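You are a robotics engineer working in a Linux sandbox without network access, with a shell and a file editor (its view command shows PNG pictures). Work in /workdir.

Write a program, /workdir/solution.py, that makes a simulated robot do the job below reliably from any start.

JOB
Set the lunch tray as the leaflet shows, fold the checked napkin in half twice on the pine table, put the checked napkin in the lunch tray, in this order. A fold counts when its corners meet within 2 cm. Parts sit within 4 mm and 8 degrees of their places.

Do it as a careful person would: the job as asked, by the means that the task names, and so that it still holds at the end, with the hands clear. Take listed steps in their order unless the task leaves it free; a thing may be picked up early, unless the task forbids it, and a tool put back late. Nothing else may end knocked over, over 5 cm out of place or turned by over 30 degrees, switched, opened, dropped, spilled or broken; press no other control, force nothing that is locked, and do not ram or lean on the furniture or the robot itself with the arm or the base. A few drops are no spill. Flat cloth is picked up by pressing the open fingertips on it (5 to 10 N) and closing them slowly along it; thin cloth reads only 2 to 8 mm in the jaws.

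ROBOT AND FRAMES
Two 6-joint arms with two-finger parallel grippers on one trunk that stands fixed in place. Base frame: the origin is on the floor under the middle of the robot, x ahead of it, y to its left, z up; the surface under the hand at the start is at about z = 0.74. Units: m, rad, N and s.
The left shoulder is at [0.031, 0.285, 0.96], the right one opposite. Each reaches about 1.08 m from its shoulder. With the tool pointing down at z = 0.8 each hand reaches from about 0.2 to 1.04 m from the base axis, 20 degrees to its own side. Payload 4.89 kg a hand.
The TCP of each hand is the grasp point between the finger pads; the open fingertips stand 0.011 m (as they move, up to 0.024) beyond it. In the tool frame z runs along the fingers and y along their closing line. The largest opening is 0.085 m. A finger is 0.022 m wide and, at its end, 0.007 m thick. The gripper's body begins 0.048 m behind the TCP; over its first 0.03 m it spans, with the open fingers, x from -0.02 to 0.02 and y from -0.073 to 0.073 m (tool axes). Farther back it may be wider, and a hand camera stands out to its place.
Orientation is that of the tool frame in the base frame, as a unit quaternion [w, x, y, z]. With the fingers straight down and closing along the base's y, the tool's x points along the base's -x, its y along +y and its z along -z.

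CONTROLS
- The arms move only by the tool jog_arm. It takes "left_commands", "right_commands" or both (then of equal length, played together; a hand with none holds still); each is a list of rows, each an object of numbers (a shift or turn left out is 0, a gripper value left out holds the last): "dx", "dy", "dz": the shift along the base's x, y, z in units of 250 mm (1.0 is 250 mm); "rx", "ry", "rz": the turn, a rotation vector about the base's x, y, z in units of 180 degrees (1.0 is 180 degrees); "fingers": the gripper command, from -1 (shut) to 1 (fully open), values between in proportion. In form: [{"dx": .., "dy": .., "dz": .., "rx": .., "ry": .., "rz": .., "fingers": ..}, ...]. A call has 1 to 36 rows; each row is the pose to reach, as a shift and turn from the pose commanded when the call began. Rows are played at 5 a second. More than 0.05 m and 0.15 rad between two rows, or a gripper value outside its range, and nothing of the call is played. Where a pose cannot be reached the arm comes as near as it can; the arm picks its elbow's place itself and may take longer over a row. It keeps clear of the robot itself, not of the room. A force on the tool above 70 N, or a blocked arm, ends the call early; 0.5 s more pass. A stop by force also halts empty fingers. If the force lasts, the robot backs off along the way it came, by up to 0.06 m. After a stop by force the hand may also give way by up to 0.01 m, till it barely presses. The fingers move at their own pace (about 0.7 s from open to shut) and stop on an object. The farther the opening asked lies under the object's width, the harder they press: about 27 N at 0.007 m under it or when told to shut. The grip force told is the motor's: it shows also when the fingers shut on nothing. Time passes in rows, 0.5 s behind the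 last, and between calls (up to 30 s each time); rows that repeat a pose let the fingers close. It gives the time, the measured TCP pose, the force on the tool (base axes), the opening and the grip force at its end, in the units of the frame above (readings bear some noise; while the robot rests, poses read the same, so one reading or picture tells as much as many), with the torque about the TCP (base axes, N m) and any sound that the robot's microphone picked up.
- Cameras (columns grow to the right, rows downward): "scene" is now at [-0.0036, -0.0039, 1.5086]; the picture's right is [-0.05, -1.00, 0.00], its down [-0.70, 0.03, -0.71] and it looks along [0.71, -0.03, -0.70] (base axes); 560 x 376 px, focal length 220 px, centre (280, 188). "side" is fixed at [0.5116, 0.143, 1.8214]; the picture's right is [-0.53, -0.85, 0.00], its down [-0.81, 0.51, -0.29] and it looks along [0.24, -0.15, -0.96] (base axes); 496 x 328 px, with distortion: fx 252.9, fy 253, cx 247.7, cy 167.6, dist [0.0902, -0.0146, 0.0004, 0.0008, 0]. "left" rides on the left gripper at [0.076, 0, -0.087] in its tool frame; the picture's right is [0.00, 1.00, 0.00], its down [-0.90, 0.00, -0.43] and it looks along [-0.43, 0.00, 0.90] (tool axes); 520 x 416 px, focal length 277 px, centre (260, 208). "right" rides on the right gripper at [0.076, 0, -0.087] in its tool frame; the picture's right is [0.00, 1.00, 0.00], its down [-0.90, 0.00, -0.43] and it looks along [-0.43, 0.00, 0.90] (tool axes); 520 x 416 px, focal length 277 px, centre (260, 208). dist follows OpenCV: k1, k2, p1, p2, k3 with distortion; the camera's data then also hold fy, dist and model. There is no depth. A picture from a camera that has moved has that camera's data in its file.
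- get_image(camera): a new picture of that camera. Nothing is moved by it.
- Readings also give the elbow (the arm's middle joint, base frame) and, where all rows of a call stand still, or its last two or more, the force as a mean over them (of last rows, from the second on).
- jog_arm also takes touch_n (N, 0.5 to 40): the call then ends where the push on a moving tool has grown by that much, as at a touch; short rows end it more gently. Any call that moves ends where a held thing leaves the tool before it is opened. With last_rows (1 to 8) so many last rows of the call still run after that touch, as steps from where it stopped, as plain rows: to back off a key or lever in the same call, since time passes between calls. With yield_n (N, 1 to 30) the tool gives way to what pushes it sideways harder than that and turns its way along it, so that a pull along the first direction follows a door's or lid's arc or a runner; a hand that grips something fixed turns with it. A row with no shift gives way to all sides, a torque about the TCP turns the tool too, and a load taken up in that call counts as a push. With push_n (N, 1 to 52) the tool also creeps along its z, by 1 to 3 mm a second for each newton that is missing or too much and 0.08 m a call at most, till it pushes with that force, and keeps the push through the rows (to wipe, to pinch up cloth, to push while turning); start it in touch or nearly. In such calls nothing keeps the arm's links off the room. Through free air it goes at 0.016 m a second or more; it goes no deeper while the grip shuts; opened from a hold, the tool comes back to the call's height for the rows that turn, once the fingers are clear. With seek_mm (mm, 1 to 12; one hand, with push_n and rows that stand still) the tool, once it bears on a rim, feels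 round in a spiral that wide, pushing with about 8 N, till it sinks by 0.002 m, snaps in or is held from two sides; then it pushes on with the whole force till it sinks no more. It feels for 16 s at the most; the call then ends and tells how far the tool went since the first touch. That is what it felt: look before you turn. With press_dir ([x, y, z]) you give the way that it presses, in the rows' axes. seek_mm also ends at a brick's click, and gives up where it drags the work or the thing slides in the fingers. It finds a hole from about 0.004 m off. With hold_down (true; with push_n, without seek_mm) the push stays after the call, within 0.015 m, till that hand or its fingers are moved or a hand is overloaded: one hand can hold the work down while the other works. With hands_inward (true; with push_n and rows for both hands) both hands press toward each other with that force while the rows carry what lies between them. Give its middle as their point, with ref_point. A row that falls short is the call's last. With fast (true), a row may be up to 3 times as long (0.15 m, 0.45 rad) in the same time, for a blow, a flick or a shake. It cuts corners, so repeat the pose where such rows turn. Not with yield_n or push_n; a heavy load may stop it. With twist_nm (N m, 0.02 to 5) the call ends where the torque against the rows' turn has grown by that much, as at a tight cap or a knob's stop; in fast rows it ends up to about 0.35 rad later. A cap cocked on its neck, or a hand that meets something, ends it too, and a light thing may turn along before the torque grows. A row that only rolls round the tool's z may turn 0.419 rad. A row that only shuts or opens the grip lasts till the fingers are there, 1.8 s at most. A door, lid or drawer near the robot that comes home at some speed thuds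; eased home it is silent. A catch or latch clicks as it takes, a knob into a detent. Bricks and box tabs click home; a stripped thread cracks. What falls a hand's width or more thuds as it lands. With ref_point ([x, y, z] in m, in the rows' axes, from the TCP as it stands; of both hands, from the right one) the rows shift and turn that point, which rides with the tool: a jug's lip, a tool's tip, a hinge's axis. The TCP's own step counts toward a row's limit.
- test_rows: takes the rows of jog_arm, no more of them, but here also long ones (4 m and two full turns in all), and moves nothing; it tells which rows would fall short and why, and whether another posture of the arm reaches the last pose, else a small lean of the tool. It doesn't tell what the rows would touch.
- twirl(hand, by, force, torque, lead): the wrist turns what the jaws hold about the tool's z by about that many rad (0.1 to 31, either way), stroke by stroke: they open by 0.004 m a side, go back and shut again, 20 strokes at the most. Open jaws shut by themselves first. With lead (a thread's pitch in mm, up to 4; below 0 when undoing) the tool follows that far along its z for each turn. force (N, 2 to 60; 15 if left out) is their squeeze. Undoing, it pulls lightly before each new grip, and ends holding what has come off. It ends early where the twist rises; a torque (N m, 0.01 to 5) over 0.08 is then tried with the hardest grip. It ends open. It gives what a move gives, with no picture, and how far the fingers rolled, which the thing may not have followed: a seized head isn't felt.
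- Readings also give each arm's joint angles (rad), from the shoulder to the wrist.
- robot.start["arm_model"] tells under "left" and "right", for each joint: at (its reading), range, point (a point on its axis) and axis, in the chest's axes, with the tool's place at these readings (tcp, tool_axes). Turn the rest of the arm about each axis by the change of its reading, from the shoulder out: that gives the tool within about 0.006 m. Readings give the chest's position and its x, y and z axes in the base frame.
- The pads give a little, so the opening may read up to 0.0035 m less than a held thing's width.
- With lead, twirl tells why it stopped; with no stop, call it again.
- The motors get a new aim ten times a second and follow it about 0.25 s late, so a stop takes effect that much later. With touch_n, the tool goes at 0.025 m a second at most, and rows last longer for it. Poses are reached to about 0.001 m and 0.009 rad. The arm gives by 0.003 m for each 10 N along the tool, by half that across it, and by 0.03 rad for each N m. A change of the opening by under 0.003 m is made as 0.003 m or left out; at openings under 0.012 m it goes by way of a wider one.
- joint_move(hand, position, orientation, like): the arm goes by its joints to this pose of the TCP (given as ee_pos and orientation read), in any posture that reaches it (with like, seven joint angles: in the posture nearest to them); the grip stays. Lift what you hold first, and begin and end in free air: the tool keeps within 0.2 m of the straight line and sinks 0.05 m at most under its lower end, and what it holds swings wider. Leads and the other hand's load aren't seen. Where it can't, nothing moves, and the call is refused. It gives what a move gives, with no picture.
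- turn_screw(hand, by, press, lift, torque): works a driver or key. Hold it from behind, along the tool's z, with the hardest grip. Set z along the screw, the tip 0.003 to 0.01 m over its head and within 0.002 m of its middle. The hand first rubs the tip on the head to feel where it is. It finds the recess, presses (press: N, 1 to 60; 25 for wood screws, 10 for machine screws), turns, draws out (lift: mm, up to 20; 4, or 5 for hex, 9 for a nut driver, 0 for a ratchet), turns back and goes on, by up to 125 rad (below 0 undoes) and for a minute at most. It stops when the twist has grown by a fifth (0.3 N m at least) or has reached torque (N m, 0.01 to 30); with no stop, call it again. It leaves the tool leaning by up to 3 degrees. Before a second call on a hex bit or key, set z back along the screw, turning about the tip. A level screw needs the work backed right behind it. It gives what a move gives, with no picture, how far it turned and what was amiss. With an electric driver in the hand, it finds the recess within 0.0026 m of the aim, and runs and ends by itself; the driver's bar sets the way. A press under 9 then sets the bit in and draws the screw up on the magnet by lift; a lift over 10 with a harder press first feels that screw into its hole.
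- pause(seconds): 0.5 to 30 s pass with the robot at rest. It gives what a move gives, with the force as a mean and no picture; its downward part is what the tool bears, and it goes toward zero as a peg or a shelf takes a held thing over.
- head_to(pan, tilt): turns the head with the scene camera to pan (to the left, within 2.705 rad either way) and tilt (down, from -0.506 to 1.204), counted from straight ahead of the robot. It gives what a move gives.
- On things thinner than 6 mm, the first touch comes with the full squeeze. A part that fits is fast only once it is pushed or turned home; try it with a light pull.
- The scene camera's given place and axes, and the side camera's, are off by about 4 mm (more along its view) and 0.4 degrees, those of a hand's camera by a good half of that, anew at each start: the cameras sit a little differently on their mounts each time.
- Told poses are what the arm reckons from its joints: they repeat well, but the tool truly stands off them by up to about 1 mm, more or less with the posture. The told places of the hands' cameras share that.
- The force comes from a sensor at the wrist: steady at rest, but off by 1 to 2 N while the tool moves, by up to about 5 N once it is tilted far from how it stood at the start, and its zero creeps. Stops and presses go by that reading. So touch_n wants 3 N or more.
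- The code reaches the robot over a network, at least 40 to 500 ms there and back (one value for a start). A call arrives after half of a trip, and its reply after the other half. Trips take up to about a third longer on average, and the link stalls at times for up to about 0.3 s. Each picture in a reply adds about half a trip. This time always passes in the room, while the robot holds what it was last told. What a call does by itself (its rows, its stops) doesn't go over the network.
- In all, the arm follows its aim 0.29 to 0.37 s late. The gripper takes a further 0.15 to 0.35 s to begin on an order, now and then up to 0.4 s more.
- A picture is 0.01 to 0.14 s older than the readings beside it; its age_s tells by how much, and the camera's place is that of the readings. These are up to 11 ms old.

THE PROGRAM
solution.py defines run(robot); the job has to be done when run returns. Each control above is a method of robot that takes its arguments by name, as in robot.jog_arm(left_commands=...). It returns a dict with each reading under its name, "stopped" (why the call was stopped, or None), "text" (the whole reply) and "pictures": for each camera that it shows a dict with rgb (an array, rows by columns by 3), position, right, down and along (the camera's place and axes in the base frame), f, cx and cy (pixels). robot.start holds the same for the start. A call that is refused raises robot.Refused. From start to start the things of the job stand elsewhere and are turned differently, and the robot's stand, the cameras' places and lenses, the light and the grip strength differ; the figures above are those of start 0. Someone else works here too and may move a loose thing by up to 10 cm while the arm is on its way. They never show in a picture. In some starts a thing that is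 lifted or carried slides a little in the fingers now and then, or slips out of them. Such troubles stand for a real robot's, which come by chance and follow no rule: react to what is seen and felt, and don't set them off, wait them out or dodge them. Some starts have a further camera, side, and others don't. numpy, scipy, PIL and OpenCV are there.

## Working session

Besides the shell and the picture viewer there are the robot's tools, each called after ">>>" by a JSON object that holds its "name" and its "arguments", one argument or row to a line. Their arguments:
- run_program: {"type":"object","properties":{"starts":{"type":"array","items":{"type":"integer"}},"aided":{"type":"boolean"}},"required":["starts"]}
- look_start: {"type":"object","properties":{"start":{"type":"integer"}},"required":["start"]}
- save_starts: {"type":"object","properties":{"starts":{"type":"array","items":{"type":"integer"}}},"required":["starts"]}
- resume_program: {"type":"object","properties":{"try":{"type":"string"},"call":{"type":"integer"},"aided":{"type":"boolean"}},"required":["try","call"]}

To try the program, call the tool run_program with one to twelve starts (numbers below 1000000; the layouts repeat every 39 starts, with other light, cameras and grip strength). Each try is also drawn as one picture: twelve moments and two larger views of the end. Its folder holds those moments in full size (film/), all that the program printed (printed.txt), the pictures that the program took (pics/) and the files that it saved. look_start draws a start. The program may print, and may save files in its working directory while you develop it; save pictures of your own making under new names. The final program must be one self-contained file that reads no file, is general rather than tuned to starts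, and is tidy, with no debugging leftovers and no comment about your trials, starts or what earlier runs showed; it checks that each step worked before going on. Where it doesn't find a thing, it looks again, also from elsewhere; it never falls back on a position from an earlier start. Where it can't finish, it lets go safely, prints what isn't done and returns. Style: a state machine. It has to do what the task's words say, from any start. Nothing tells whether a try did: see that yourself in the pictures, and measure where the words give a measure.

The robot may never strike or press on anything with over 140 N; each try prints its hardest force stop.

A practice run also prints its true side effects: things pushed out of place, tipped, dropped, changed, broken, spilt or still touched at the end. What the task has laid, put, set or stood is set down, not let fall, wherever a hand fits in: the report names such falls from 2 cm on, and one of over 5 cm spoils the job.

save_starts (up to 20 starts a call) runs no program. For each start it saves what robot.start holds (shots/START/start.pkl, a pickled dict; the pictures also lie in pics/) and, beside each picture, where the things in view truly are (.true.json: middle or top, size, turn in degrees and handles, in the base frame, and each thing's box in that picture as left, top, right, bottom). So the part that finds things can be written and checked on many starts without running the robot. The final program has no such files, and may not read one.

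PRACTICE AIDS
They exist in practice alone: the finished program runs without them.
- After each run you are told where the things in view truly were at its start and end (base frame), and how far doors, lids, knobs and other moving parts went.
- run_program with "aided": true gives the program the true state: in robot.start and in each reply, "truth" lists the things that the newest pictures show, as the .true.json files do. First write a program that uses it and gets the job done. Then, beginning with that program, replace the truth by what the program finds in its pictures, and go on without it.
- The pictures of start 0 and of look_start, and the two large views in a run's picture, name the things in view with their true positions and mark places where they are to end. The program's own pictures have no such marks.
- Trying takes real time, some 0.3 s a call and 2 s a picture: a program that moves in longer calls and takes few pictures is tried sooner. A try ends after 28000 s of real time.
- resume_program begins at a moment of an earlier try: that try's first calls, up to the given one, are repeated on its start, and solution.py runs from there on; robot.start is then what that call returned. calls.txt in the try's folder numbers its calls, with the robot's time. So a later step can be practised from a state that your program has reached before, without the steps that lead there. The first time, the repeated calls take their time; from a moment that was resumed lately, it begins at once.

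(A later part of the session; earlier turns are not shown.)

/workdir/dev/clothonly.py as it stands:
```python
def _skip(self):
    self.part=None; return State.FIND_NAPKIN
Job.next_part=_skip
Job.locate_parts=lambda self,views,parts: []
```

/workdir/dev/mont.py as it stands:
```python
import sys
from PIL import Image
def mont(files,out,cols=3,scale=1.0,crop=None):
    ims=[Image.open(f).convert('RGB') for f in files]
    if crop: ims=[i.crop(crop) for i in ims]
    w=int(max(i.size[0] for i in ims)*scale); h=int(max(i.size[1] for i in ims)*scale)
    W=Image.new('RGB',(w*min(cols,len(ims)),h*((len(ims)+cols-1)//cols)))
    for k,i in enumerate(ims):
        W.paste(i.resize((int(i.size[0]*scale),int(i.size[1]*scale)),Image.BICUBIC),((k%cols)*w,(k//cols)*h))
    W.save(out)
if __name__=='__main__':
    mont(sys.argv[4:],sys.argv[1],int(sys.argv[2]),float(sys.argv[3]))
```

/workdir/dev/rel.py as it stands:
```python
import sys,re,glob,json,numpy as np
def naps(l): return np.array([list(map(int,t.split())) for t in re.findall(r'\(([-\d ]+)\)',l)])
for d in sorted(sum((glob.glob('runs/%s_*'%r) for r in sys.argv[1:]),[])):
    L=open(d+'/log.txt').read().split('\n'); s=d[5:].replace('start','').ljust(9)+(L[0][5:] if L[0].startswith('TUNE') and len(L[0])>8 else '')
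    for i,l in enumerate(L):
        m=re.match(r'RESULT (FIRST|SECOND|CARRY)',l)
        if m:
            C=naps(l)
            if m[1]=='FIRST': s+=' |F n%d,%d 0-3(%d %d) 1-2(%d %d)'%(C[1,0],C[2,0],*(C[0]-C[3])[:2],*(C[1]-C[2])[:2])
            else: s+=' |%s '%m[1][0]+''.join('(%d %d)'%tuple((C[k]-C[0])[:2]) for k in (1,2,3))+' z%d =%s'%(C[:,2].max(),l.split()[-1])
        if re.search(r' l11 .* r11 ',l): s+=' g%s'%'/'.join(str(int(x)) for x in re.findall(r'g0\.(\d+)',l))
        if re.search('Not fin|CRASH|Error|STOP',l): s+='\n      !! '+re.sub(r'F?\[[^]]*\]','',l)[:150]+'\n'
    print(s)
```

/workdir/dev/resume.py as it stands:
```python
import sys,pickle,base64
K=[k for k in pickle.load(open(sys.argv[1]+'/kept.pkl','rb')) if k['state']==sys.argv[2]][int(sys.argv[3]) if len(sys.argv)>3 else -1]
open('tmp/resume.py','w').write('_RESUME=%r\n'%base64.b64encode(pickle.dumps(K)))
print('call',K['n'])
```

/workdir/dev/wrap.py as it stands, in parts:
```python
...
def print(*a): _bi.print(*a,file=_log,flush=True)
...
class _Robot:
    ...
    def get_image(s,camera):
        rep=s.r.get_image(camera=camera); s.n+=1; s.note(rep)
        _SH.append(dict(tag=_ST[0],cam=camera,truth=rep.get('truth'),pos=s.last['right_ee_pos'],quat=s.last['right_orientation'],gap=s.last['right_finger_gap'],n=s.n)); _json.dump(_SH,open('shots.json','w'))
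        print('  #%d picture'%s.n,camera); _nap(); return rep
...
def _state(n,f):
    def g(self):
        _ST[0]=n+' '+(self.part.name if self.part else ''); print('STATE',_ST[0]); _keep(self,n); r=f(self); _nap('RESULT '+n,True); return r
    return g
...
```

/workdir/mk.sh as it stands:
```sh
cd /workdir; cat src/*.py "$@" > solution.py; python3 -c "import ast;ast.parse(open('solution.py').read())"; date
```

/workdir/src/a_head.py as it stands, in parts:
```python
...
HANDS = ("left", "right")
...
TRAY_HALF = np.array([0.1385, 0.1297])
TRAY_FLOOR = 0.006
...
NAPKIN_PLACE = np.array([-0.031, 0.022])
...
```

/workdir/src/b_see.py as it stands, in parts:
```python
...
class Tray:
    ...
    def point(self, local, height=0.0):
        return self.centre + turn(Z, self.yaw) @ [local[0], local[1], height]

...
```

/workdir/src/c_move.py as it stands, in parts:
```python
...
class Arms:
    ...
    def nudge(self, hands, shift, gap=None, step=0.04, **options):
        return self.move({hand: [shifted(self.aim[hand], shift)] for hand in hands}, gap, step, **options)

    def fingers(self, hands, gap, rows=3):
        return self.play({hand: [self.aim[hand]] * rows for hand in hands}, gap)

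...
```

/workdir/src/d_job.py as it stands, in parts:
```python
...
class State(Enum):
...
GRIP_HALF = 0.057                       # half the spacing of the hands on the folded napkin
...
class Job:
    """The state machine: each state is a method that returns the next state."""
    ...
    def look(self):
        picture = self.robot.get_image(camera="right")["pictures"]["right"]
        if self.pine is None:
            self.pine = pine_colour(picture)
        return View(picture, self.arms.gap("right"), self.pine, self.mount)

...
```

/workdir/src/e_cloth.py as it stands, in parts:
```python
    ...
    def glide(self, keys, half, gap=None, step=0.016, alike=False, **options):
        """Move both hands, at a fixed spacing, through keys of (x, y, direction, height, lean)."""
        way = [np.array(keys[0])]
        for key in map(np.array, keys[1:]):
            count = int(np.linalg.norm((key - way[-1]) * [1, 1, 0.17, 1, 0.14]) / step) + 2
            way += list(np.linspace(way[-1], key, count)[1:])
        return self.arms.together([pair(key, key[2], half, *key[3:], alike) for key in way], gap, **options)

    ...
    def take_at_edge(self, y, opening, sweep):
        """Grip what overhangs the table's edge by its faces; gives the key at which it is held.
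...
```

>>> {"name": "run_program", "arguments": {
  "starts": [16,30,35,8,9,26],
  "aided": true
}}

```text
start 16: the program ran to its end; ended at 216 s after 77 calls; force stops 0; side effects: none; picture: runs/029_start16/film.png
truly, at the start (base frame, m): olive jar middle [0.69, -0.35, 0.766], turned 99.0 degrees; tiramisu jar middle [0.698, -0.135, 0.771], turned -131.0 degrees; small glass middle [0.937, -0.471, 0.777], turned -117.0 degrees; lemonade bottle middle [0.952, -0.383, 0.809], turned -106.0 degrees; salt cellar middle [0.674, -0.265, 0.768], turned -32.0 degrees; pepper pot middle [0.771, -0.473, 0.768], turned -137.0 degrees; checked napkin middle [0.867, 0.175, 0.74], its own corners [[0.702, 0.342, 0.741], [0.701, 0.02, 0.741], [1.024, 0.013, 0.741], [1.024, 0.336, 0.741]], 100% lying open; pine table top [0.992, 0.03, 0.74], turned -90.0 degrees; lunch tray top [0.863, -0.173, 0.746], turned -90.0 degrees; lunch tray middle [0.894, -0.195, 0.754], turned -90.0 degrees
truly, at the end (base frame, m): olive jar middle [0.69, -0.35, 0.766], turned 99.0 degrees; tiramisu jar middle [0.689, -0.135, 0.771], turned -129.0 degrees; small glass middle [0.937, -0.471, 0.777], turned -117.0 degrees; lemonade bottle middle [0.952, -0.383, 0.809], turned -106.0 degrees; salt cellar middle [0.674, -0.265, 0.768], turned -32.0 degrees; pepper pot middle [0.771, -0.473, 0.768], turned -137.0 degrees; checked napkin middle [0.843, -0.178, 0.749], its own corners [[0.926, -0.098, 0.748], [0.921, -0.102, 0.749], [0.92, -0.102, 0.75], [0.917, -0.106, 0.747]], 27% lying open; pine table top [0.992, 0.03, 0.74], turned -90.0 degrees; lunch tray top [0.863, -0.173, 0.746], turned -90.0 degrees; lunch tray middle [0.894, -0.195, 0.754], turned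 -90.0 degrees

start 30: the program ran to its end; ended at 184 s after 66 calls; force stops 0; side effects: none; picture: runs/029_start30/film.png
truly, at the start (base frame, m): olive jar middle [0.607, -0.153, 0.766], turned -106.0 degrees; tiramisu jar middle [0.584, -0.238, 0.771], turned 163.0 degrees; small glass middle [0.678, -0.473, 0.777], turned -105.0 degrees; lemonade bottle middle [0.818, -0.486, 0.809], turned 110.0 degrees; salt cellar middle [0.626, -0.371, 0.768], turned 4.0 degrees; pepper pot middle [0.908, -0.375, 0.768], turned 63.0 degrees; checked napkin middle [0.769, 0.175, 0.74], its own corners [[0.546, 0.252, 0.741], [0.688, -0.038, 0.741], [0.981, 0.099, 0.741], [0.838, 0.389, 0.741]], 100% lying open; pine table top [0.892, 0.03, 0.74], turned -90.0 degrees; lunch tray top [0.763, -0.173, 0.746], turned -90.0 degrees; lunch tray middle [0.794, -0.195, 0.754], turned -90.0 degrees
truly, at the end (base frame, m): olive jar middle [0.607, -0.153, 0.766], turned -106.0 degrees; tiramisu jar middle [0.582, -0.238, 0.771], turned 163.0 degrees; small glass middle [0.678, -0.473, 0.777], turned -105.0 degrees; lemonade bottle middle [0.818, -0.486, 0.809], turned 110.0 degrees; salt cellar middle [0.626, -0.371, 0.768], turned 4.0 degrees; pepper pot middle [0.908, -0.375, 0.768], turned 63.0 degrees; checked napkin middle [0.745, -0.183, 0.749], its own corners [[0.825, -0.103, 0.747], [0.828, -0.105, 0.747], [0.828, -0.102, 0.748], [0.806, -0.112, 0.746]], 28% lying open; pine table top [0.892, 0.03, 0.74], turned -90.0 degrees; lunch tray top [0.763, -0.173, 0.746], turned -90.0 degrees; lunch tray middle [0.794, -0.195, 0.754], turned -90.0 degrees

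start 35: the program ran to its end; ended at 175 s after 62 calls; force stops 0; side effects: none; picture: runs/029_start35/film.png
truly, at the start (base frame, m): olive jar middle [0.655, -0.33, 0.766], turned -163.0 degrees; tiramisu jar middle [0.624, -0.239, 0.771], turned -17.0 degrees; small glass middle [0.65, -0.418, 0.777], turned 71.0 degrees; lemonade bottle middle [0.936, -0.411, 0.809], turned 0.0 degrees; salt cellar middle [0.746, -0.423, 0.768], turned -155.0 degrees; pepper pot middle [0.816, -0.396, 0.768], turned -75.0 degrees; checked napkin middle [0.826, 0.21, 0.74], its own corners [[0.718, 0.421, 0.741], [0.621, 0.112, 0.741], [0.927, 0.009, 0.741], [1.024, 0.317, 0.741]], 100% lying open; pine table top [0.942, 0.03, 0.74], turned -90.0 degrees; lunch tray top [0.813, -0.173, 0.746], turned -90.0 degrees
truly, at the end (base frame, m): olive jar middle [0.655, -0.33, 0.766], turned -163.0 degrees; tiramisu jar middle [0.624, -0.239, 0.771], turned -17.0 degrees; small glass middle [0.65, -0.418, 0.777], turned 71.0 degrees; lemonade bottle middle [0.936, -0.411, 0.809], turned 0.0 degrees; salt cellar middle [0.746, -0.423, 0.768], turned -155.0 degrees; pepper pot middle [0.816, -0.396, 0.768], turned -75.0 degrees; checked napkin middle [0.799, -0.181, 0.749], its own corners [[0.881, -0.099, 0.747], [0.88, -0.105, 0.748], [0.878, -0.106, 0.749], [0.867, -0.107, 0.747]], 27% lying open; pine table top [0.942, 0.03, 0.74], turned -90.0 degrees; lunch tray top [0.813, -0.173, 0.746], turned -90.0 degrees; lunch tray middle [0.844, -0.195, 0.754], turned -90.0 degrees

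start 8: the program ran to its end; ended at 209 s after 79 calls; force stops 0; side effects: none; picture: runs/029_start8/film.png
truly, at the start (base frame, m): olive jar middle [0.845, -0.286, 0.766], turned 148.0 degrees; tiramisu jar middle [0.658, -0.001, 0.771], turned -97.0 degrees; small glass middle [0.692, -0.254, 0.777], turned 95.0 degrees; lemonade bottle middle [0.729, -0.342, 0.809], turned -99.0 degrees; salt cellar middle [0.943, -0.252, 0.768], turned -84.0 degrees; pepper pot middle [0.605, -0.19, 0.768], turned 132.0 degrees; checked napkin middle [0.783, 0.3, 0.74], its own corners [[0.617, 0.468, 0.741], [0.617, 0.145, 0.741], [0.939, 0.139, 0.741], [0.939, 0.462, 0.741]], 100% lying open; pine table top [0.942, 0.18, 0.74], turned -90.0 degrees; lunch tray top [0.813, -0.023, 0.746], turned -90.0 degrees; lunch tray middle [0.844, -0.045, 0.754], turned -90.0 degrees
truly, at the end (base frame, m): olive jar middle [0.845, -0.286, 0.766], turned 148.0 degrees; tiramisu jar middle [0.656, -0.002, 0.771], turned -93.0 degrees; small glass middle [0.692, -0.254, 0.777], turned 95.0 degrees; lemonade bottle middle [0.729, -0.342, 0.809], turned -99.0 degrees; salt cellar middle [0.943, -0.252, 0.768], turned -84.0 degrees; pepper pot middle [0.605, -0.19, 0.768], turned 132.0 degrees; checked napkin middle [0.8, -0.028, 0.749], its own corners [[0.876, 0.059, 0.747], [0.875, 0.057, 0.748], [0.877, 0.046, 0.75], [0.861, 0.051, 0.747]], 27% lying open; pine table top [0.942, 0.18, 0.74], turned -90.0 degrees; lunch tray top [0.813, -0.023, 0.746], turned -90.0 degrees; lunch tray middle [0.844, -0.045, 0.754], turned -90.0 degrees

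start 9: the program ran to its end; ended at 199 s after 65 calls; force stops 0; side effects: none; picture: runs/029_start9/film.png
truly, at the start (base frame, m): olive jar middle [0.665, -0.434, 0.766], turned 159.0 degrees; tiramisu jar middle [0.646, -0.243, 0.771], turned -2.0 degrees; small glass middle [0.723, -0.342, 0.777], turned 23.0 degrees; lemonade bottle middle [0.862, -0.354, 0.809], turned -94.0 degrees; salt cellar middle [0.936, -0.471, 0.768], turned -146.0 degrees; pepper pot middle [0.649, -0.147, 0.768], turned -162.0 degrees; checked napkin middle [0.773, 0.223, 0.74], its own corners [[0.61, 0.392, 0.741], [0.605, 0.07, 0.741], [0.928, 0.059, 0.741], [0.932, 0.382, 0.741]], 100% lying open; pine table top [0.942, 0.08, 0.74], turned -90.0 degrees; lunch tray top [0.813, -0.123, 0.746], turned -90.0 degrees; lunch tray middle [0.844, -0.145, 0.754], turned -90.0 degrees
truly, at the end (base frame, m): olive jar middle [0.665, -0.434, 0.766], turned 159.0 degrees; tiramisu jar middle [0.646, -0.243, 0.771], turned -2.0 degrees; small glass middle [0.723, -0.342, 0.777], turned 23.0 degrees; lemonade bottle middle [0.862, -0.354, 0.809], turned -94.0 degrees; salt cellar middle [0.936, -0.471, 0.768], turned -146.0 degrees; pepper pot middle [0.649, -0.147, 0.768], turned -162.0 degrees; checked napkin middle [0.793, -0.128, 0.749], its own corners [[0.874, -0.043, 0.748], [0.866, -0.048, 0.749], [0.865, -0.048, 0.749], [0.865, -0.051, 0.747]], 26% lying open; pine table top [0.942, 0.08, 0.74], turned -90.0 degrees; lunch tray top [0.813, -0.123, 0.746], turned -90.0 degrees; lunch tray middle [0.844, -0.145, 0.754], turned -90.0 degrees

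start 26: the program ran to its end; ended at 202 s after 65 calls; force stops 0; side effects: none; picture: runs/029_start26/film.png
truly, at the start (base frame, m): olive jar middle [0.638, -0.202, 0.766], turned 24.0 degrees; tiramisu jar middle [0.688, -0.379, 0.771], turned 71.0 degrees; small glass middle [0.737, -0.522, 0.777], turned 144.0 degrees; lemonade bottle middle [0.991, -0.396, 0.809], turned 11.0 degrees; salt cellar middle [0.668, -0.488, 0.768], turned -6.0 degrees; pepper pot middle [0.865, -0.37, 0.768], turned 49.0 degrees; checked napkin middle [0.815, 0.164, 0.74], its own corners [[0.669, 0.35, 0.741], [0.633, 0.029, 0.741], [0.953, -0.014, 0.741], [0.989, 0.307, 0.741]], 100% lying open; pine table top [0.942, 0.03, 0.74], turned -90.0 degrees; lunch tray top [0.813, -0.173, 0.746], turned -90.0 degrees; lunch tray middle [0.844, -0.195, 0.754], turned -90.0 degrees
truly, at the end (base frame, m): olive jar middle [0.638, -0.202, 0.766], turned 24.0 degrees; tiramisu jar middle [0.688, -0.379, 0.771], turned 71.0 degrees; small glass middle [0.737, -0.522, 0.777], turned 144.0 degrees; lemonade bottle middle [0.991, -0.396, 0.809], turned 11.0 degrees; salt cellar middle [0.668, -0.488, 0.768], turned -6.0 degrees; pepper pot middle [0.865, -0.37, 0.768], turned 49.0 degrees; checked napkin middle [0.791, -0.176, 0.75], its own corners [[0.871, -0.089, 0.747], [0.87, -0.095, 0.748], [0.868, -0.097, 0.749], [0.843, -0.097, 0.746]], 26% lying open; pine table top [0.942, 0.03, 0.74], turned -90.0 degrees; lunch tray top [0.813, -0.173, 0.746], turned -90.0 degrees; lunch tray middle [0.844, -0.195, 0.754], turned -90.0 degrees
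```

```bash
cd /workdir; python3 dev/rel.py 029; for s in 30 26; do sed -n '/STATE CARRY/,/RESULT CARRY/p' runs/029_start$s/log.txt | sed -E 's/F\[[^]]*\]//g' | tail -14 | cut -c1-150; done
```

```text
029_16    |F n-6,-16 0-3(11 3) 1-2(10 2) g28/32 |S (-5 -1)(-4 -2)(-9 -3) z3 =10 g32/24 |C (-5 -4)(-6 -4)(-9 -8) z10 =12
029_26    |F n-9,-19 0-3(11 7) 1-2(10 5) g29/32 |S (4 -4)(3 -7)(-10 -9) z3 =15 g40/88 |C (-1 -6)(-3 -8)(-28 -8) z9 =29
029_30    |F n-6,-15 0-3(12 7) 1-2(9 3) g44/33 |S (5 -4)(6 -5)(-10 -7) z2 =16 g40/33 |C (3 -2)(3 1)(-19 -9) z8 =24
029_35    |F n-4,-13 0-3(10 4) 1-2(9 4) g20/20 |S (-2 -1)(-1 -4)(-8 -4) z3 =9 g31/36 |C (-1 -6)(-3 -7)(-14 -8) z9 =16
029_8     |F n-7,-17 0-3(10 6) 1-2(10 4) g46/42 |S (5 -4)(6 -6)(-8 -7) z2 =14 g46/91 |C (-1 -2)(1 -13)(-15 -8) z10 =17
029_9     |F n-4,-13 0-3(9 5) 1-2(9 2) g28/36 |S (-7 -2)(-5 -3)(-9 -5) z3 =10 g108/41 |C (-8 -5)(-9 -5)(-9 -8) z9 =12
  #55 t150 l11 [0.52, 0.1142, 0.7634]  g0.0040 r11 [0.5205, 0.0006, 0.7635]  g0.0033  
      nap (140 130 2) (141 127 2) (140 128 3) (131 122 1) spread 12
hang 0.15265916153462655
  #56 t158 l36 [0.837, -0.1152, 0.9581]  g0.0033 r36 [0.8368, -0.2301, 0.9571]  g0.0024  
      nap (312 -100 57) (327 -101 64) (336 -97 66) (311 -111 63) spread 29
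  #57 t159 l1 [0.8371, -0.1152, 0.9579]  g0.0033 r1 [0.8367, -0.2297, 0.9569]  g0.0024  
      nap (314 -100 57) (327 -101 63) (337 -97 66) (313 -111 63) spread 28
  #58 t164 l19 [0.6819, -0.1156, 0.7817]  g0.0033 r19 [0.6815, -0.2305, 0.7832]  g0.0024  
      nap (293 -103 7) (296 -105 7) (295 -102 8) (274 -112 6) spread 23
  #59 picture right
  #60 t167 l3 [0.6821, -0.1155, 0.7817]  g0.0200 r3 [0.6814, -0.2304, 0.7837]  g0.0196  
  #61 t168 l4 [0.6723, -0.1159, 0.8214]  g0.0200 r4 [0.6715, -0.23, 0.8212]  g0.0196  
  #62 t170 l4 [0.6719, -0.1157, 0.9421]  g0.0200 r4 [0.6712, -0.2302, 0.9411]  g0.0196  
RESULT CARRY_NAPKIN (293 -103 7) (296 -105 7) (296 -102 8) (274 -112 6) spread 24
  #54 t165 l11 [0.5678, 0.1372, 0.7628]  g0.0040 r11 [0.5672, 0.0238, 0.7596]  g0.0088  
      nap (132 162 2) (132 156 3) (130 154 4) (123 153 1) spread 13
hang 0.1514429822332457
  #55 t173 l36 [0.8757, -0.1044, 0.9578]  g0.0032 r36 [0.8761, -0.2188, 0.9574]  g0.0088  
      nap (321 -76 67) (320 -84 70) (321 -85 72) (307 -88 72) spread 19
  #56 t175 l2 [0.8871, -0.1157, 0.9574]  g0.0032 r2 [0.8868, -0.23, 0.9572]  g0.0088  
      nap (334 -87 67) (332 -96 70) (334 -97 73) (321 -100 72) spread 19
  #57 t180 l19 [0.7324, -0.1156, 0.7818]  g0.0032 r19 [0.7319, -0.2295, 0.7809]  g0.0088  
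      nap (288 -89 7) (287 -95 8) (286 -96 9) (260 -97 6) spread 29
  #58 picture right
  #59 t182 l3 [0.7324, -0.1156, 0.7818]  g0.0200 r3 [0.732, -0.2295, 0.7811]  g0.0195  
  #60 t184 l4 [0.722, -0.1156, 0.8219]  g0.0200 r4 [0.7222, -0.23, 0.8209]  g0.0195  
  #61 t186 l4 [0.7221, -0.1157, 0.9417]  g0.0200 r4 [0.7215, -0.2299, 0.941]  g0.0195  
RESULT CARRY_NAPKIN (289 -89 7) (288 -95 8) (286 -97 9) (261 -97 6) spread 29
```

```bash
cd /workdir && cat > dev/exp17.py <<'E'

def _rel(tag):
    C=(np.array(TRUTH['checked napkin']['own_corners'])*1000).round().astype(int); e=TRUTH['pine table_top']['top'][0]-0.36
    return '%s x0=%d z%d/%d 3(%d %d)'%(tag,C[0,0]-1000*e,C[0,2]-740,C[3,2]-740,*(C[3]-C[0])[:2])
def _cn(self):
    held = self.take_at_edge(self.sheet.near[1] + 0.003, 0.06, False)
    x, y, _ = self.tray.point(NAPKIN_PLACE)
    hang = self.sheet.far[0] - held[0] + TRAY_FLOOR
    last=(x + 0.085, y, 0, 0.2, 0.5)
    self.glide([held, (held[0] + 0.06, held[1], 0, 0.2, 0.3), last], GRIP_HALF)
    for name,x0,a,x1,b,lean,step in (('low',0.085,0.008,0.035,0.03,0.5,0.016),('lower',0.085,0.014,0.035,0.04,0.5,0.016),('old',0.085,-0.004,0.03,0.018,0.5,0.016),
            ('low l0',0.085,0.008,0.035,0.03,0.1,0.016),('low l.9',0.085,0.008,0.035,0.03,0.9,0.016),('low fast',0.085,0.008,0.035,0.03,0.5,0.045),
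            ('low slow',0.085,0.008,0.035,0.03,0.5,0.006),('far',0.1,0.012,0.03,0.035,0.5,0.016),('long',0.085,0.012,0.0,0.04,0.5,0.016)):
        ks=[(x+ahead,y,0,h,l) for ahead,h,l in ((x0,0.2,lean),(x0,hang-a,lean),(x1,hang-b,lean),(-0.025,0.075,(lean+0.5)/2),(-0.07,0.024,0.5))]
        self.glide([last,ks[0],ks[1]],GRIP_HALF); self.arms.fingers(HANDS,None); s=_rel('start')
        self.glide(ks[1:],GRIP_HALF,step=step); print('REL',name.ljust(9),s,_rel('end'))
        last=(x+0.05,y,0,0.2,0.5); self.glide([ks[-1],last],GRIP_HALF)
    return State.DONE
Job.carry_napkin=_state('CARRY_NAPKIN',_cn)
E
python3 dev/resume.py runs/029_start26 CARRY_NAPKIN; sh mk.sh dev/wrap.py dev/clothonly.py dev/exp17.py tmp/resume.py
```

```text
call 48
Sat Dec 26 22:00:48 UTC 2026
```

>>> {"name": "resume_program", "arguments": {
  "try": "runs/029_start26",
  "call": 48,
  "aided": true
}}

```text
start 26: the program ran to its end; ended at 293 s after 44 calls; force stops 0; side effects: lunch napkin is still touched; picture: runs/030_start26/film.png
truly, at the start (base frame, m): olive jar middle [0.638, -0.202, 0.766], turned 24.0 degrees; tiramisu jar middle [0.688, -0.379, 0.771], turned 71.0 degrees; small glass middle [0.737, -0.522, 0.777], turned 144.0 degrees; lemonade bottle middle [0.991, -0.396, 0.809], turned 11.0 degrees; salt cellar middle [0.668, -0.488, 0.768], turned -6.0 degrees; pepper pot middle [0.865, -0.37, 0.768], turned 49.0 degrees; checked napkin middle [0.815, 0.164, 0.74], its own corners [[0.669, 0.35, 0.741], [0.633, 0.029, 0.741], [0.953, -0.014, 0.741], [0.989, 0.307, 0.741]], 100% lying open; pine table top [0.942, 0.03, 0.74], turned -90.0 degrees; lunch tray top [0.813, -0.173, 0.746], turned -90.0 degrees; lunch tray middle [0.844,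 -0.195, 0.754], turned -90.0 degrees
truly, at the end (base frame, m): olive jar middle [0.638, -0.202, 0.766], turned 24.0 degrees; tiramisu jar middle [0.688, -0.379, 0.771], turned 71.0 degrees; small glass middle [0.737, -0.522, 0.777], turned 144.0 degrees; lemonade bottle middle [0.991, -0.396, 0.809], turned 11.0 degrees; salt cellar middle [0.668, -0.488, 0.768], turned -6.0 degrees; pepper pot middle [0.865, -0.37, 0.768], turned 49.0 degrees; checked napkin middle [0.871, -0.175, 0.882], its own corners [[0.896, -0.086, 0.809], [0.895, -0.098, 0.81], [0.895, -0.096, 0.815], [0.882, -0.101, 0.814]], 8% lying open; pine table top [0.942, 0.03, 0.74], turned -90.0 degrees; lunch tray top [0.813, -0.173, 0.746], turned -90.0 degrees; lunch tray middle [0.844, -0.195, 0.754], turned -90.0 degrees; leaflet middle [1.166, -0.042, 0.873], turned -96.0 degrees
```

```bash
cd /workdir && grep -hE 'REL|CRASH|Not fin| l11 ' runs/030_start26/log.txt | sed -E 's/F?\[[^]]*\]//g'; python3 dev/resume.py runs/029_start30 CARRY_NAPKIN; sh mk.sh dev/wrap.py dev/clothonly.py dev/exp17.py tmp/resume.py
```

```text
  #54 t165 l11   g0.0035 r11   g0.0088  
REL low       start x0=338 z29/17 3(-29 -10) end x0=287 z7/7 3(-18 -8)
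REL lower     start x0=338 z31/11 3(-27 -10) end x0=287 z8/7 3(-17 -8)
REL old       start x0=341 z29/28 3(-17 -12) end x0=287 z7/7 3(-32 -9)
REL low l0    start x0=325 z12/19 3(-10 -18) end x0=287 z8/7 3(-23 -8)
REL low l.9   start x0=343 z29/18 3(-23 -13) end x0=288 z8/7 3(-20 -8)
REL low fast  start x0=338 z29/17 3(-23 -14) end x0=288 z8/7 3(-20 -8)
REL low slow  start x0=338 z29/17 3(-23 -13) end x0=288 z8/7 3(-21 -7)
REL far       start x0=353 z27/28 3(-13 -17) end x0=288 z8/7 3(-20 -7)
REL long      start x0=337 z29/13 3(-24 -14) end x0=288 z8/7 3(-23 -10)
call 49
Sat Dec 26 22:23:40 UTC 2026
```

```bash
cd /workdir && cat > dev/exp18.py <<'E'

def _cn(self):
    held = self.take_at_edge(self.sheet.near[1] + 0.003, 0.06, False)
    x, y, _ = self.tray.point(NAPKIN_PLACE)
    hang = self.sheet.far[0] - held[0] + TRAY_FLOOR
    ks=[held,(held[0]+0.03,held[1],0,0.1,0.5),(held[0] + 0.06, held[1], 0, 0.2, 0.3),(x + 0.07, y, 0, 0.2, 0.5)]
    ks+=[(x+a,y,0,h,0.5) for a,h in ((0.07,hang-0.004),(0.05,hang-0.018),(0.025,hang-0.03),(-0.025,0.075),(-0.07,0.024))]
    for a,b in zip(ks,ks[1:]):
        self.glide([a,b],GRIP_HALF); self.robot.get_image(camera='left')
    return State.DONE
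Job.carry_napkin=_state('CARRY_NAPKIN',_cn)
E
python3 dev/resume.py runs/029_start26 CARRY_NAPKIN; sh mk.sh dev/wrap.py dev/clothonly.py dev/exp18.py tmp/resume.py
```

```text
call 48
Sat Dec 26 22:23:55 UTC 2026
```

>>> {"name": "resume_program", "arguments": {
  "try": "runs/029_start26",
  "call": 48,
  "aided": true
}}

```text
start 26: the program ran to its end; ended at 191 s after 22 calls; force stops 0; side effects: lunch napkin is still touched; picture: runs/031_start26/film.png
truly, at the start (base frame, m): olive jar middle [0.638, -0.202, 0.766], turned 24.0 degrees; tiramisu jar middle [0.688, -0.379, 0.771], turned 71.0 degrees; small glass middle [0.737, -0.522, 0.777], turned 144.0 degrees; lemonade bottle middle [0.991, -0.396, 0.809], turned 11.0 degrees; salt cellar middle [0.668, -0.488, 0.768], turned -6.0 degrees; pepper pot middle [0.865, -0.37, 0.768], turned 49.0 degrees; checked napkin middle [0.815, 0.164, 0.74], its own corners [[0.669, 0.35, 0.741], [0.633, 0.029, 0.741], [0.953, -0.014, 0.741], [0.989, 0.307, 0.741]], 100% lying open; pine table top [0.942, 0.03, 0.74], turned -90.0 degrees; lunch tray top [0.813, -0.173, 0.746], turned -90.0 degrees; lunch tray middle [0.844, -0.195, 0.754], turned -90.0 degrees
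truly, at the end (base frame, m): olive jar middle [0.638, -0.202, 0.766], turned 24.0 degrees; tiramisu jar middle [0.688, -0.379, 0.771], turned 71.0 degrees; small glass middle [0.737, -0.522, 0.777], turned 144.0 degrees; lemonade bottle middle [0.991, -0.396, 0.809], turned 11.0 degrees; salt cellar middle [0.668, -0.488, 0.768], turned -6.0 degrees; pepper pot middle [0.865, -0.37, 0.768], turned 49.0 degrees; checked napkin middle [0.795, -0.175, 0.752], its own corners [[0.87, -0.088, 0.747], [0.869, -0.095, 0.748], [0.867, -0.096, 0.749], [0.852, -0.095, 0.747]], 24% lying open; pine table top [0.942, 0.03, 0.74], turned -90.0 degrees; lunch tray top [0.813, -0.173, 0.746], turned -90.0 degrees; lunch tray middle [0.844, -0.195, 0.754], turned -90.0 degrees; leaflet middle [1.166, -0.042, 0.873], turned -96.0 degrees
```

```bash
cd /workdir; grep -E ' nap|picture left' runs/031_start26/log.txt | tail -18; python3 dev/mont.py tmp/a.png 3 0.85 $(ls runs/031_start26/pics/*left.png | tail -8 | sed -n '1p;2p;5p;6p;7p;8p')
```

```text
  #56 picture left
      nap (64 166 65) (66 157 68) (70 156 70) (61 154 72) spread 14
  #58 picture left
      nap (76 166 66) (75 157 67) (77 156 70) (63 154 72) spread 19
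      nap (319 -87 67) (317 -95 69) (320 -96 73) (306 -99 72) spread 18
  #60 picture left
      nap (320 -87 67) (319 -95 69) (321 -96 73) (307 -100 72) spread 19
      nap (322 -88 14) (320 -97 17) (323 -96 20) (307 -100 19) spread 20
  #62 picture left
      nap (323 -88 14) (321 -97 17) (324 -96 20) (309 -100 19) spread 19
      nap (312 -88 7) (312 -97 7) (312 -96 10) (285 -99 7) spread 29
  #64 picture left
      nap (310 -89 7) (311 -97 7) (309 -97 9) (281 -98 7) spread 30
  #66 picture left
      nap (309 -90 7) (309 -98 8) (307 -99 9) (279 -97 7) spread 31
  #68 picture left
      nap (288 -88 7) (287 -95 8) (285 -96 9) (270 -95 7) spread 19
  #70 picture left
```

View /workdir/tmp/a.png

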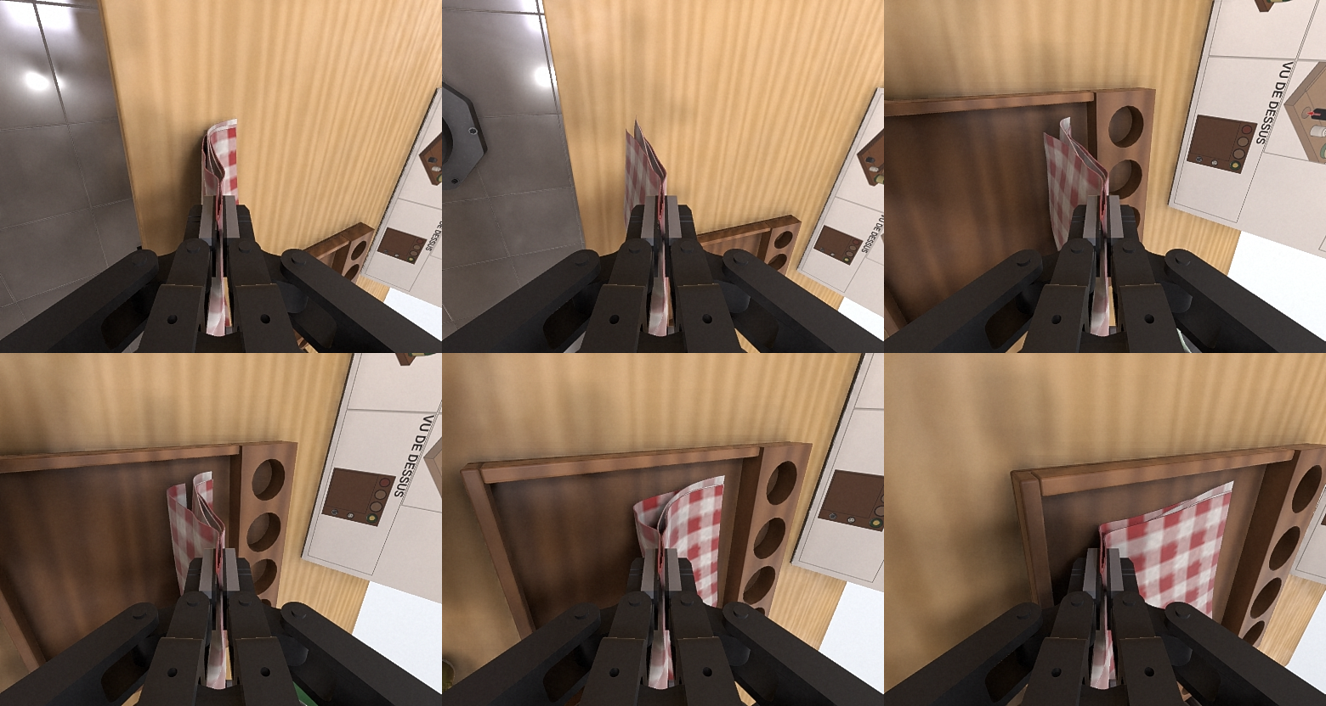

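```bash
cd /workdir && cat > dev/exp18.py <<'E'

def _rel(tag):
    C=(np.array(TRUTH['checked napkin']['own_corners'])*1000).round().astype(int); e=TRUTH['pine table_top']['top'][0]-0.36
    return '%s %d(%d %d)'%(tag,C[0,0]-1000*e,*(C[3]-C[0])[:2])
def _cn(self):
    held = self.take_at_edge(self.sheet.near[1] + 0.003, 0.06, False)
    x, y = self.edge+0.14, held[1]
    hang = self.sheet.far[0] - held[0]
    last=(x + 0.06, y, 0, 0.19, 0.5)
    self.glide([held, last], GRIP_HALF)
    for name,l0,l1,ks in (('shallow',0.5,0.5,((0.07,hang-0.004),(0.025,hang-0.03),(-0.025,0.07),(-0.07,0.018))),
                          ('steep',0.5,0.5,((0.07,hang-0.02),(0.045,hang-0.04),(-0.025,0.07),(-0.07,0.018))),
                          ('steep1.0',0.5,1.0,((0.07,hang-0.02),(0.045,hang-0.04),(-0.025,0.07),(-0.07,0.03))),
                          ('high',0.5,0.5,((0.07,hang-0.004),(0.025,hang-0.03),(-0.055,0.08),(-0.07,0.04)))):
        ks=[(x+a,y,0,h,l0+(l1-l0)*i/3) for i,(a,h) in enumerate(ks)]
        ks+=[np.add(ks[-1],(-d,0,0,0,0)) for d in (0.025,0.06)]
        self.glide([last,ks[0]],GRIP_HALF); s=_rel('')
        for a,b in zip(ks,ks[1:]): self.glide([a,b],GRIP_HALF); s+=_rel('')
        print('REL',name.ljust(9),s); self.glide([ks[-1],last],GRIP_HALF)
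    return State.DONE
Job.carry_napkin=_state('CARRY_NAPKIN',_cn)
E
sh mk.sh dev/wrap.py dev/clothonly.py dev/exp18.py tmp/resume.py
```

```text
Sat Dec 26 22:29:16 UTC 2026
```

>>> {"name": "resume_program", "arguments": {
  "try": "runs/029_start26",
  "call": 48,
  "aided": true
}}

```text
start 26: the program ran to its end; ended at 239 s after 35 calls; force stops 0; side effects: lunch napkin is still touched; picture: runs/032_start26/film.png
truly, at the start (base frame, m): olive jar middle [0.638, -0.202, 0.766], turned 24.0 degrees; tiramisu jar middle [0.688, -0.379, 0.771], turned 71.0 degrees; small glass middle [0.737, -0.522, 0.777], turned 144.0 degrees; lemonade bottle middle [0.991, -0.396, 0.809], turned 11.0 degrees; salt cellar middle [0.668, -0.488, 0.768], turned -6.0 degrees; pepper pot middle [0.865, -0.37, 0.768], turned 49.0 degrees; checked napkin middle [0.815, 0.164, 0.74], its own corners [[0.669, 0.35, 0.741], [0.633, 0.029, 0.741], [0.953, -0.014, 0.741], [0.989, 0.307, 0.741]], 100% lying open; pine table top [0.942, 0.03, 0.74], turned -90.0 degrees; lunch tray top [0.813, -0.173, 0.746], turned -90.0 degrees; lunch tray middle [0.844, -0.195, 0.754], turned -90.0 degrees
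truly, at the end (base frame, m): olive jar middle [0.638, -0.202, 0.766], turned 24.0 degrees; tiramisu jar middle [0.688, -0.379, 0.771], turned 71.0 degrees; small glass middle [0.737, -0.522, 0.777], turned 144.0 degrees; lemonade bottle middle [0.991, -0.396, 0.809], turned 11.0 degrees; salt cellar middle [0.668, -0.488, 0.768], turned -6.0 degrees; pepper pot middle [0.865, -0.37, 0.768], turned 49.0 degrees; checked napkin middle [0.785, 0.08, 0.871], its own corners [[0.808, 0.171, 0.799], [0.806, 0.158, 0.8], [0.807, 0.158, 0.804], [0.786, 0.157, 0.802]], 7% lying open; pine table top [0.942, 0.03, 0.74], turned -90.0 degrees; lunch tray top [0.813, -0.173, 0.746], turned -90.0 degrees; lunch tray middle [0.844, -0.195, 0.754], turned -90.0 degrees; leaflet middle [1.166, -0.042, 0.873], turned -96.0 degrees
```

```bash
cd /workdir; grep -hE 'REL|CRASH|Not fin| l11 ' runs/032_start26/log.txt | sed -E 's/F?\[[^]]*\]//g'
```

```text
  #54 t165 l11   g0.0035 r11   g0.0088  
REL shallow    229(-16 -12) 209(-30 -10) 207(-31 -8) 195(-21 -9) 170(-19 -9) 135(-19 -9)
REL steep      227(-16 -15) 225(-17 -19) 214(-15 -20) 194(-12 -18) 169(-11 -18) 134(-11 -18)
REL steep1.0   225(-16 -15) 223(-16 -20) 215(-15 -21) 195(-12 -18) 170(-12 -18) 135(-12 -18)
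REL high       233(-19 -14) 211(-28 -15) 179(-28 -9) 177(-26 -9) 163(-25 -10) 128(-25 -9)
```

```bash
cd /workdir && cat > dev/exp18.py <<'E'

def _rel(tag,x):
    C=(np.array(TRUTH['checked napkin']['own_corners'])*1000).round().astype(int)
    return ' %s %d,z%d'%(tag,C[0,0]-1000*x,C[0,2]-740)+''.join('(%d %d)'%tuple((C[k]-C[0])[:2]) for k in (1,2,3))+'=%d'%max(np.linalg.norm(p-q) for p in C for q in C)
def _cn(self):
    held = self.take_at_edge(self.sheet.near[1] + 0.003, 0.06, False)
    x, y = self.tray.point((-TRAY_HALF[0],NAPKIN_PLACE[1]))[:2]
    hang = self.sheet.far[0] - held[0]
    last=(x - 0.06, y, 0, 0.19, 0.3)
    print('REL',_rel('table',x))
    self.glide([held,(held[0]+0.06,held[1],0,0.19,0.3), last], GRIP_HALF)
    for name,ks in (('edge',((-0.19,0.19),(-0.19,0.09),(0.03,0.08),(0.12,0.04),(0.16,0.022))),
                    ('rim',((-0.05,hang+0.004),(0.04,hang-0.004),(0.1,0.09),(0.135,0.04),(0.16,0.022))),
                    ('rim2',((-0.05,hang+0.004),(0.01,hang-0.01),(0.06,0.08),(0.12,0.035),(0.16,0.022)))):
        ks=[(x+a,y,0,h,0.3) for a,h in ks]
        self.glide([last,ks[0]],GRIP_HALF); s=_rel('hang',x)
        self.glide(ks[:-1],GRIP_HALF); s+=_rel('',x)
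        self.glide(ks[-2:],GRIP_HALF); s+=_rel('',x)
        print('REL',name.ljust(5),s)
        if name!='rim2': self.glide([ks[-1],(x+0.08,y,0,0.19,0.3),last],GRIP_HALF)
    self.look()
    self.arms.fingers(HANDS,0.02)
    self.arms.nudge(HANDS,0.02*X+0.025*Z,step=0.008); self.arms.nudge(HANDS,0.12*Z-0.03*X)
    return State.CHECK_NAPKIN
Job.carry_napkin=_state('CARRY_NAPKIN',_cn)
E
sh mk.sh dev/wrap.py dev/clothonly.py dev/exp18.py tmp/resume.py
```

```text
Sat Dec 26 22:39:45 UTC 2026
```

>>> {"name": "resume_program", "arguments": {
  "try": "runs/029_start26",
  "call": 48,
  "aided": true
}}

```text
start 26: the program ran to its end; ended at 234 s after 26 calls; force stops 0; side effects: none; picture: runs/033_start26/film.png
truly, at the start (base frame, m): olive jar middle [0.638, -0.202, 0.766], turned 24.0 degrees; tiramisu jar middle [0.688, -0.379, 0.771], turned 71.0 degrees; small glass middle [0.737, -0.522, 0.777], turned 144.0 degrees; lemonade bottle middle [0.991, -0.396, 0.809], turned 11.0 degrees; salt cellar middle [0.668, -0.488, 0.768], turned -6.0 degrees; pepper pot middle [0.865, -0.37, 0.768], turned 49.0 degrees; checked napkin middle [0.815, 0.164, 0.74], its own corners [[0.669, 0.35, 0.741], [0.633, 0.029, 0.741], [0.953, -0.014, 0.741], [0.989, 0.307, 0.741]], 100% lying open; pine table top [0.942, 0.03, 0.74], turned -90.0 degrees; lunch tray top [0.813, -0.173, 0.746], turned -90.0 degrees; lunch tray middle [0.844, -0.195, 0.754], turned -90.0 degrees
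truly, at the end (base frame, m): olive jar middle [0.675, -0.198, 0.761], turned 92.0 degrees; tiramisu jar middle [0.688, -0.379, 0.771], turned 71.0 degrees; small glass middle [0.737, -0.522, 0.777], turned 144.0 degrees; lemonade bottle middle [0.991, -0.396, 0.809], turned 11.0 degrees; salt cellar middle [0.668, -0.488, 0.768], turned -6.0 degrees; pepper pot middle [0.865, -0.37, 0.768], turned 49.0 degrees; checked napkin middle [0.826, -0.17, 0.749], its own corners [[0.757, -0.073, 0.747], [0.758, -0.084, 0.747], [0.768, -0.083, 0.747], [0.759, -0.089, 0.749]], 27% lying open; pine table top [0.942, 0.03, 0.74], turned -90.0 degrees; lunch tray top [0.813, -0.173, 0.746], turned -90.0 degrees; lunch tray middle [0.844, -0.195, 0.754], turned -90.0 degrees
```

```bash
cd /workdir; grep -hE 'REL|CRASH|Not fin| l11 |STOP|RESULT' runs/033_start26/log.txt | sed -E 's/F?\[[^]]*\]//g'; python3 dev/mont.py tmp/a.png 2 1 $(ls runs/033_start26/pics/*right.png | tail -2)
```

```text
  #54 t165 l11   g0.0040 r11   g0.0088  
REL  table 8,z2(-1 -5)(-3 -8)(-10 -9)=13
REL edge   hang -173,z56(-1 -9)(0 -10)(-11 -12)=17  13,z7(2 -13)(9 -13)(2 -15)=15  52,z7(1 -12)(12 -12)(1 -15)=16
REL rim    hang -53,z15(0 -11)(2 -17)(-2 -12)=17  25,z7(1 -12)(12 -13)(4 -14)=17  51,z7(1 -11)(13 -11)(3 -14)=17
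REL rim2   hang -51,z14(-1 -10)(0 -16)(-4 -11)=16  11,z7(0 -12)(10 -12)(2 -15)=15  51,z7(0 -11)(11 -10)(1 -15)=15
RESULT CARRY_NAPKIN (175 -73 7) (176 -84 7) (186 -83 7) (177 -89 9) spread 16
RESULT CHECK_NAPKIN (175 -73 7) (176 -84 7) (186 -83 7) (177 -89 9) spread 16
```

View /workdir/tmp/a.png

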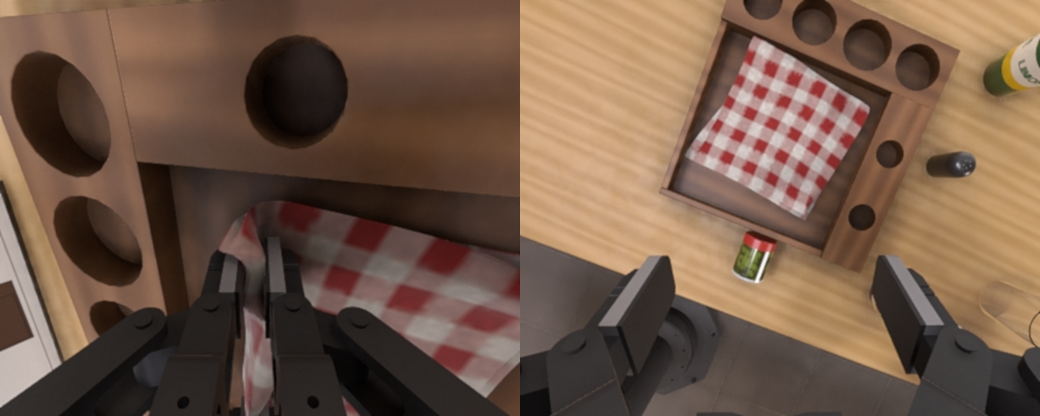

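```bash
cd /workdir && ls -d runs/02[12]_*; grep -n -B6 -A14 'left the tool' runs/022_start1040/log.txt | sed -E 's/F\[[^]]*\]//g' | cut -c1-200; tail -5 runs/022_start1040/log.txt; cat runs/022_start1040/printed.txt | tail -5
```

```text
runs/021_start1003
runs/021_start1005
runs/021_start1007
runs/021_start1010
runs/021_start1013
runs/021_start1017
runs/021_start1020
runs/021_start1022
runs/021_start1025
runs/021_start1028
runs/021_start1031
runs/021_start1038
runs/022_start1012
runs/022_start1031
runs/022_start1040
runs/022_start1041
runs/022_start1043
runs/022_start1044
runs/022_start1045
runs/022_start1046
50-    measure_part [ 0.6369 -0.2022  0.74  ] 0.0001 0.6250
51-  #26 t61 r7 [0.6323, -0.2042, 0.7913]  g0.0633 {'touch_n': 6} 
52-  #27 picture right
53-    measure_part [ 0.6367 -0.2026  0.74  ] -0.0001 0.7500
54-  #28 t64 r3 [0.6322, -0.2042, 0.7913]  g0.0405  
55-STATE SEAT_PART olive jar
56:  #29 t66 r15 [0.8076, -0.1493, 0.8413]  g0.0000  STOP stopped in row 10 (right hand): the held thing left the tool; the commanded pose is now th
57-STATE FIND_PART olive jar
58-  #30 t70 r15 [0.5483, -0.2136, 1.0284]  g0.0849  
59-  #31 picture right
60-    search_part None
61-  #32 t73 r7 [0.5905, -0.2586, 1.0286]  g0.0849  
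62-  #33 picture right
63-    search_part None
64-  #34 t76 r12 [0.7892, -0.4223, 1.0289]  g0.0849  
65-  #35 picture right
66-    search_part None
67-  #36 t81 r17 [0.5971, -0.0001, 1.0285]  g0.0849  
68-  #37 picture right
69-    search_part None
70-  #38 t85 r11 [0.7728, -0.1335, 1.0285]  g0.0849  
  #42 t95 r23 [0.6607, 0.1764, 1.0284] F[-1.4, -0.2, 0.1] g0.0849  
  #43 picture right
    search_part None
Not finished: the olive jar was not found.
END
```

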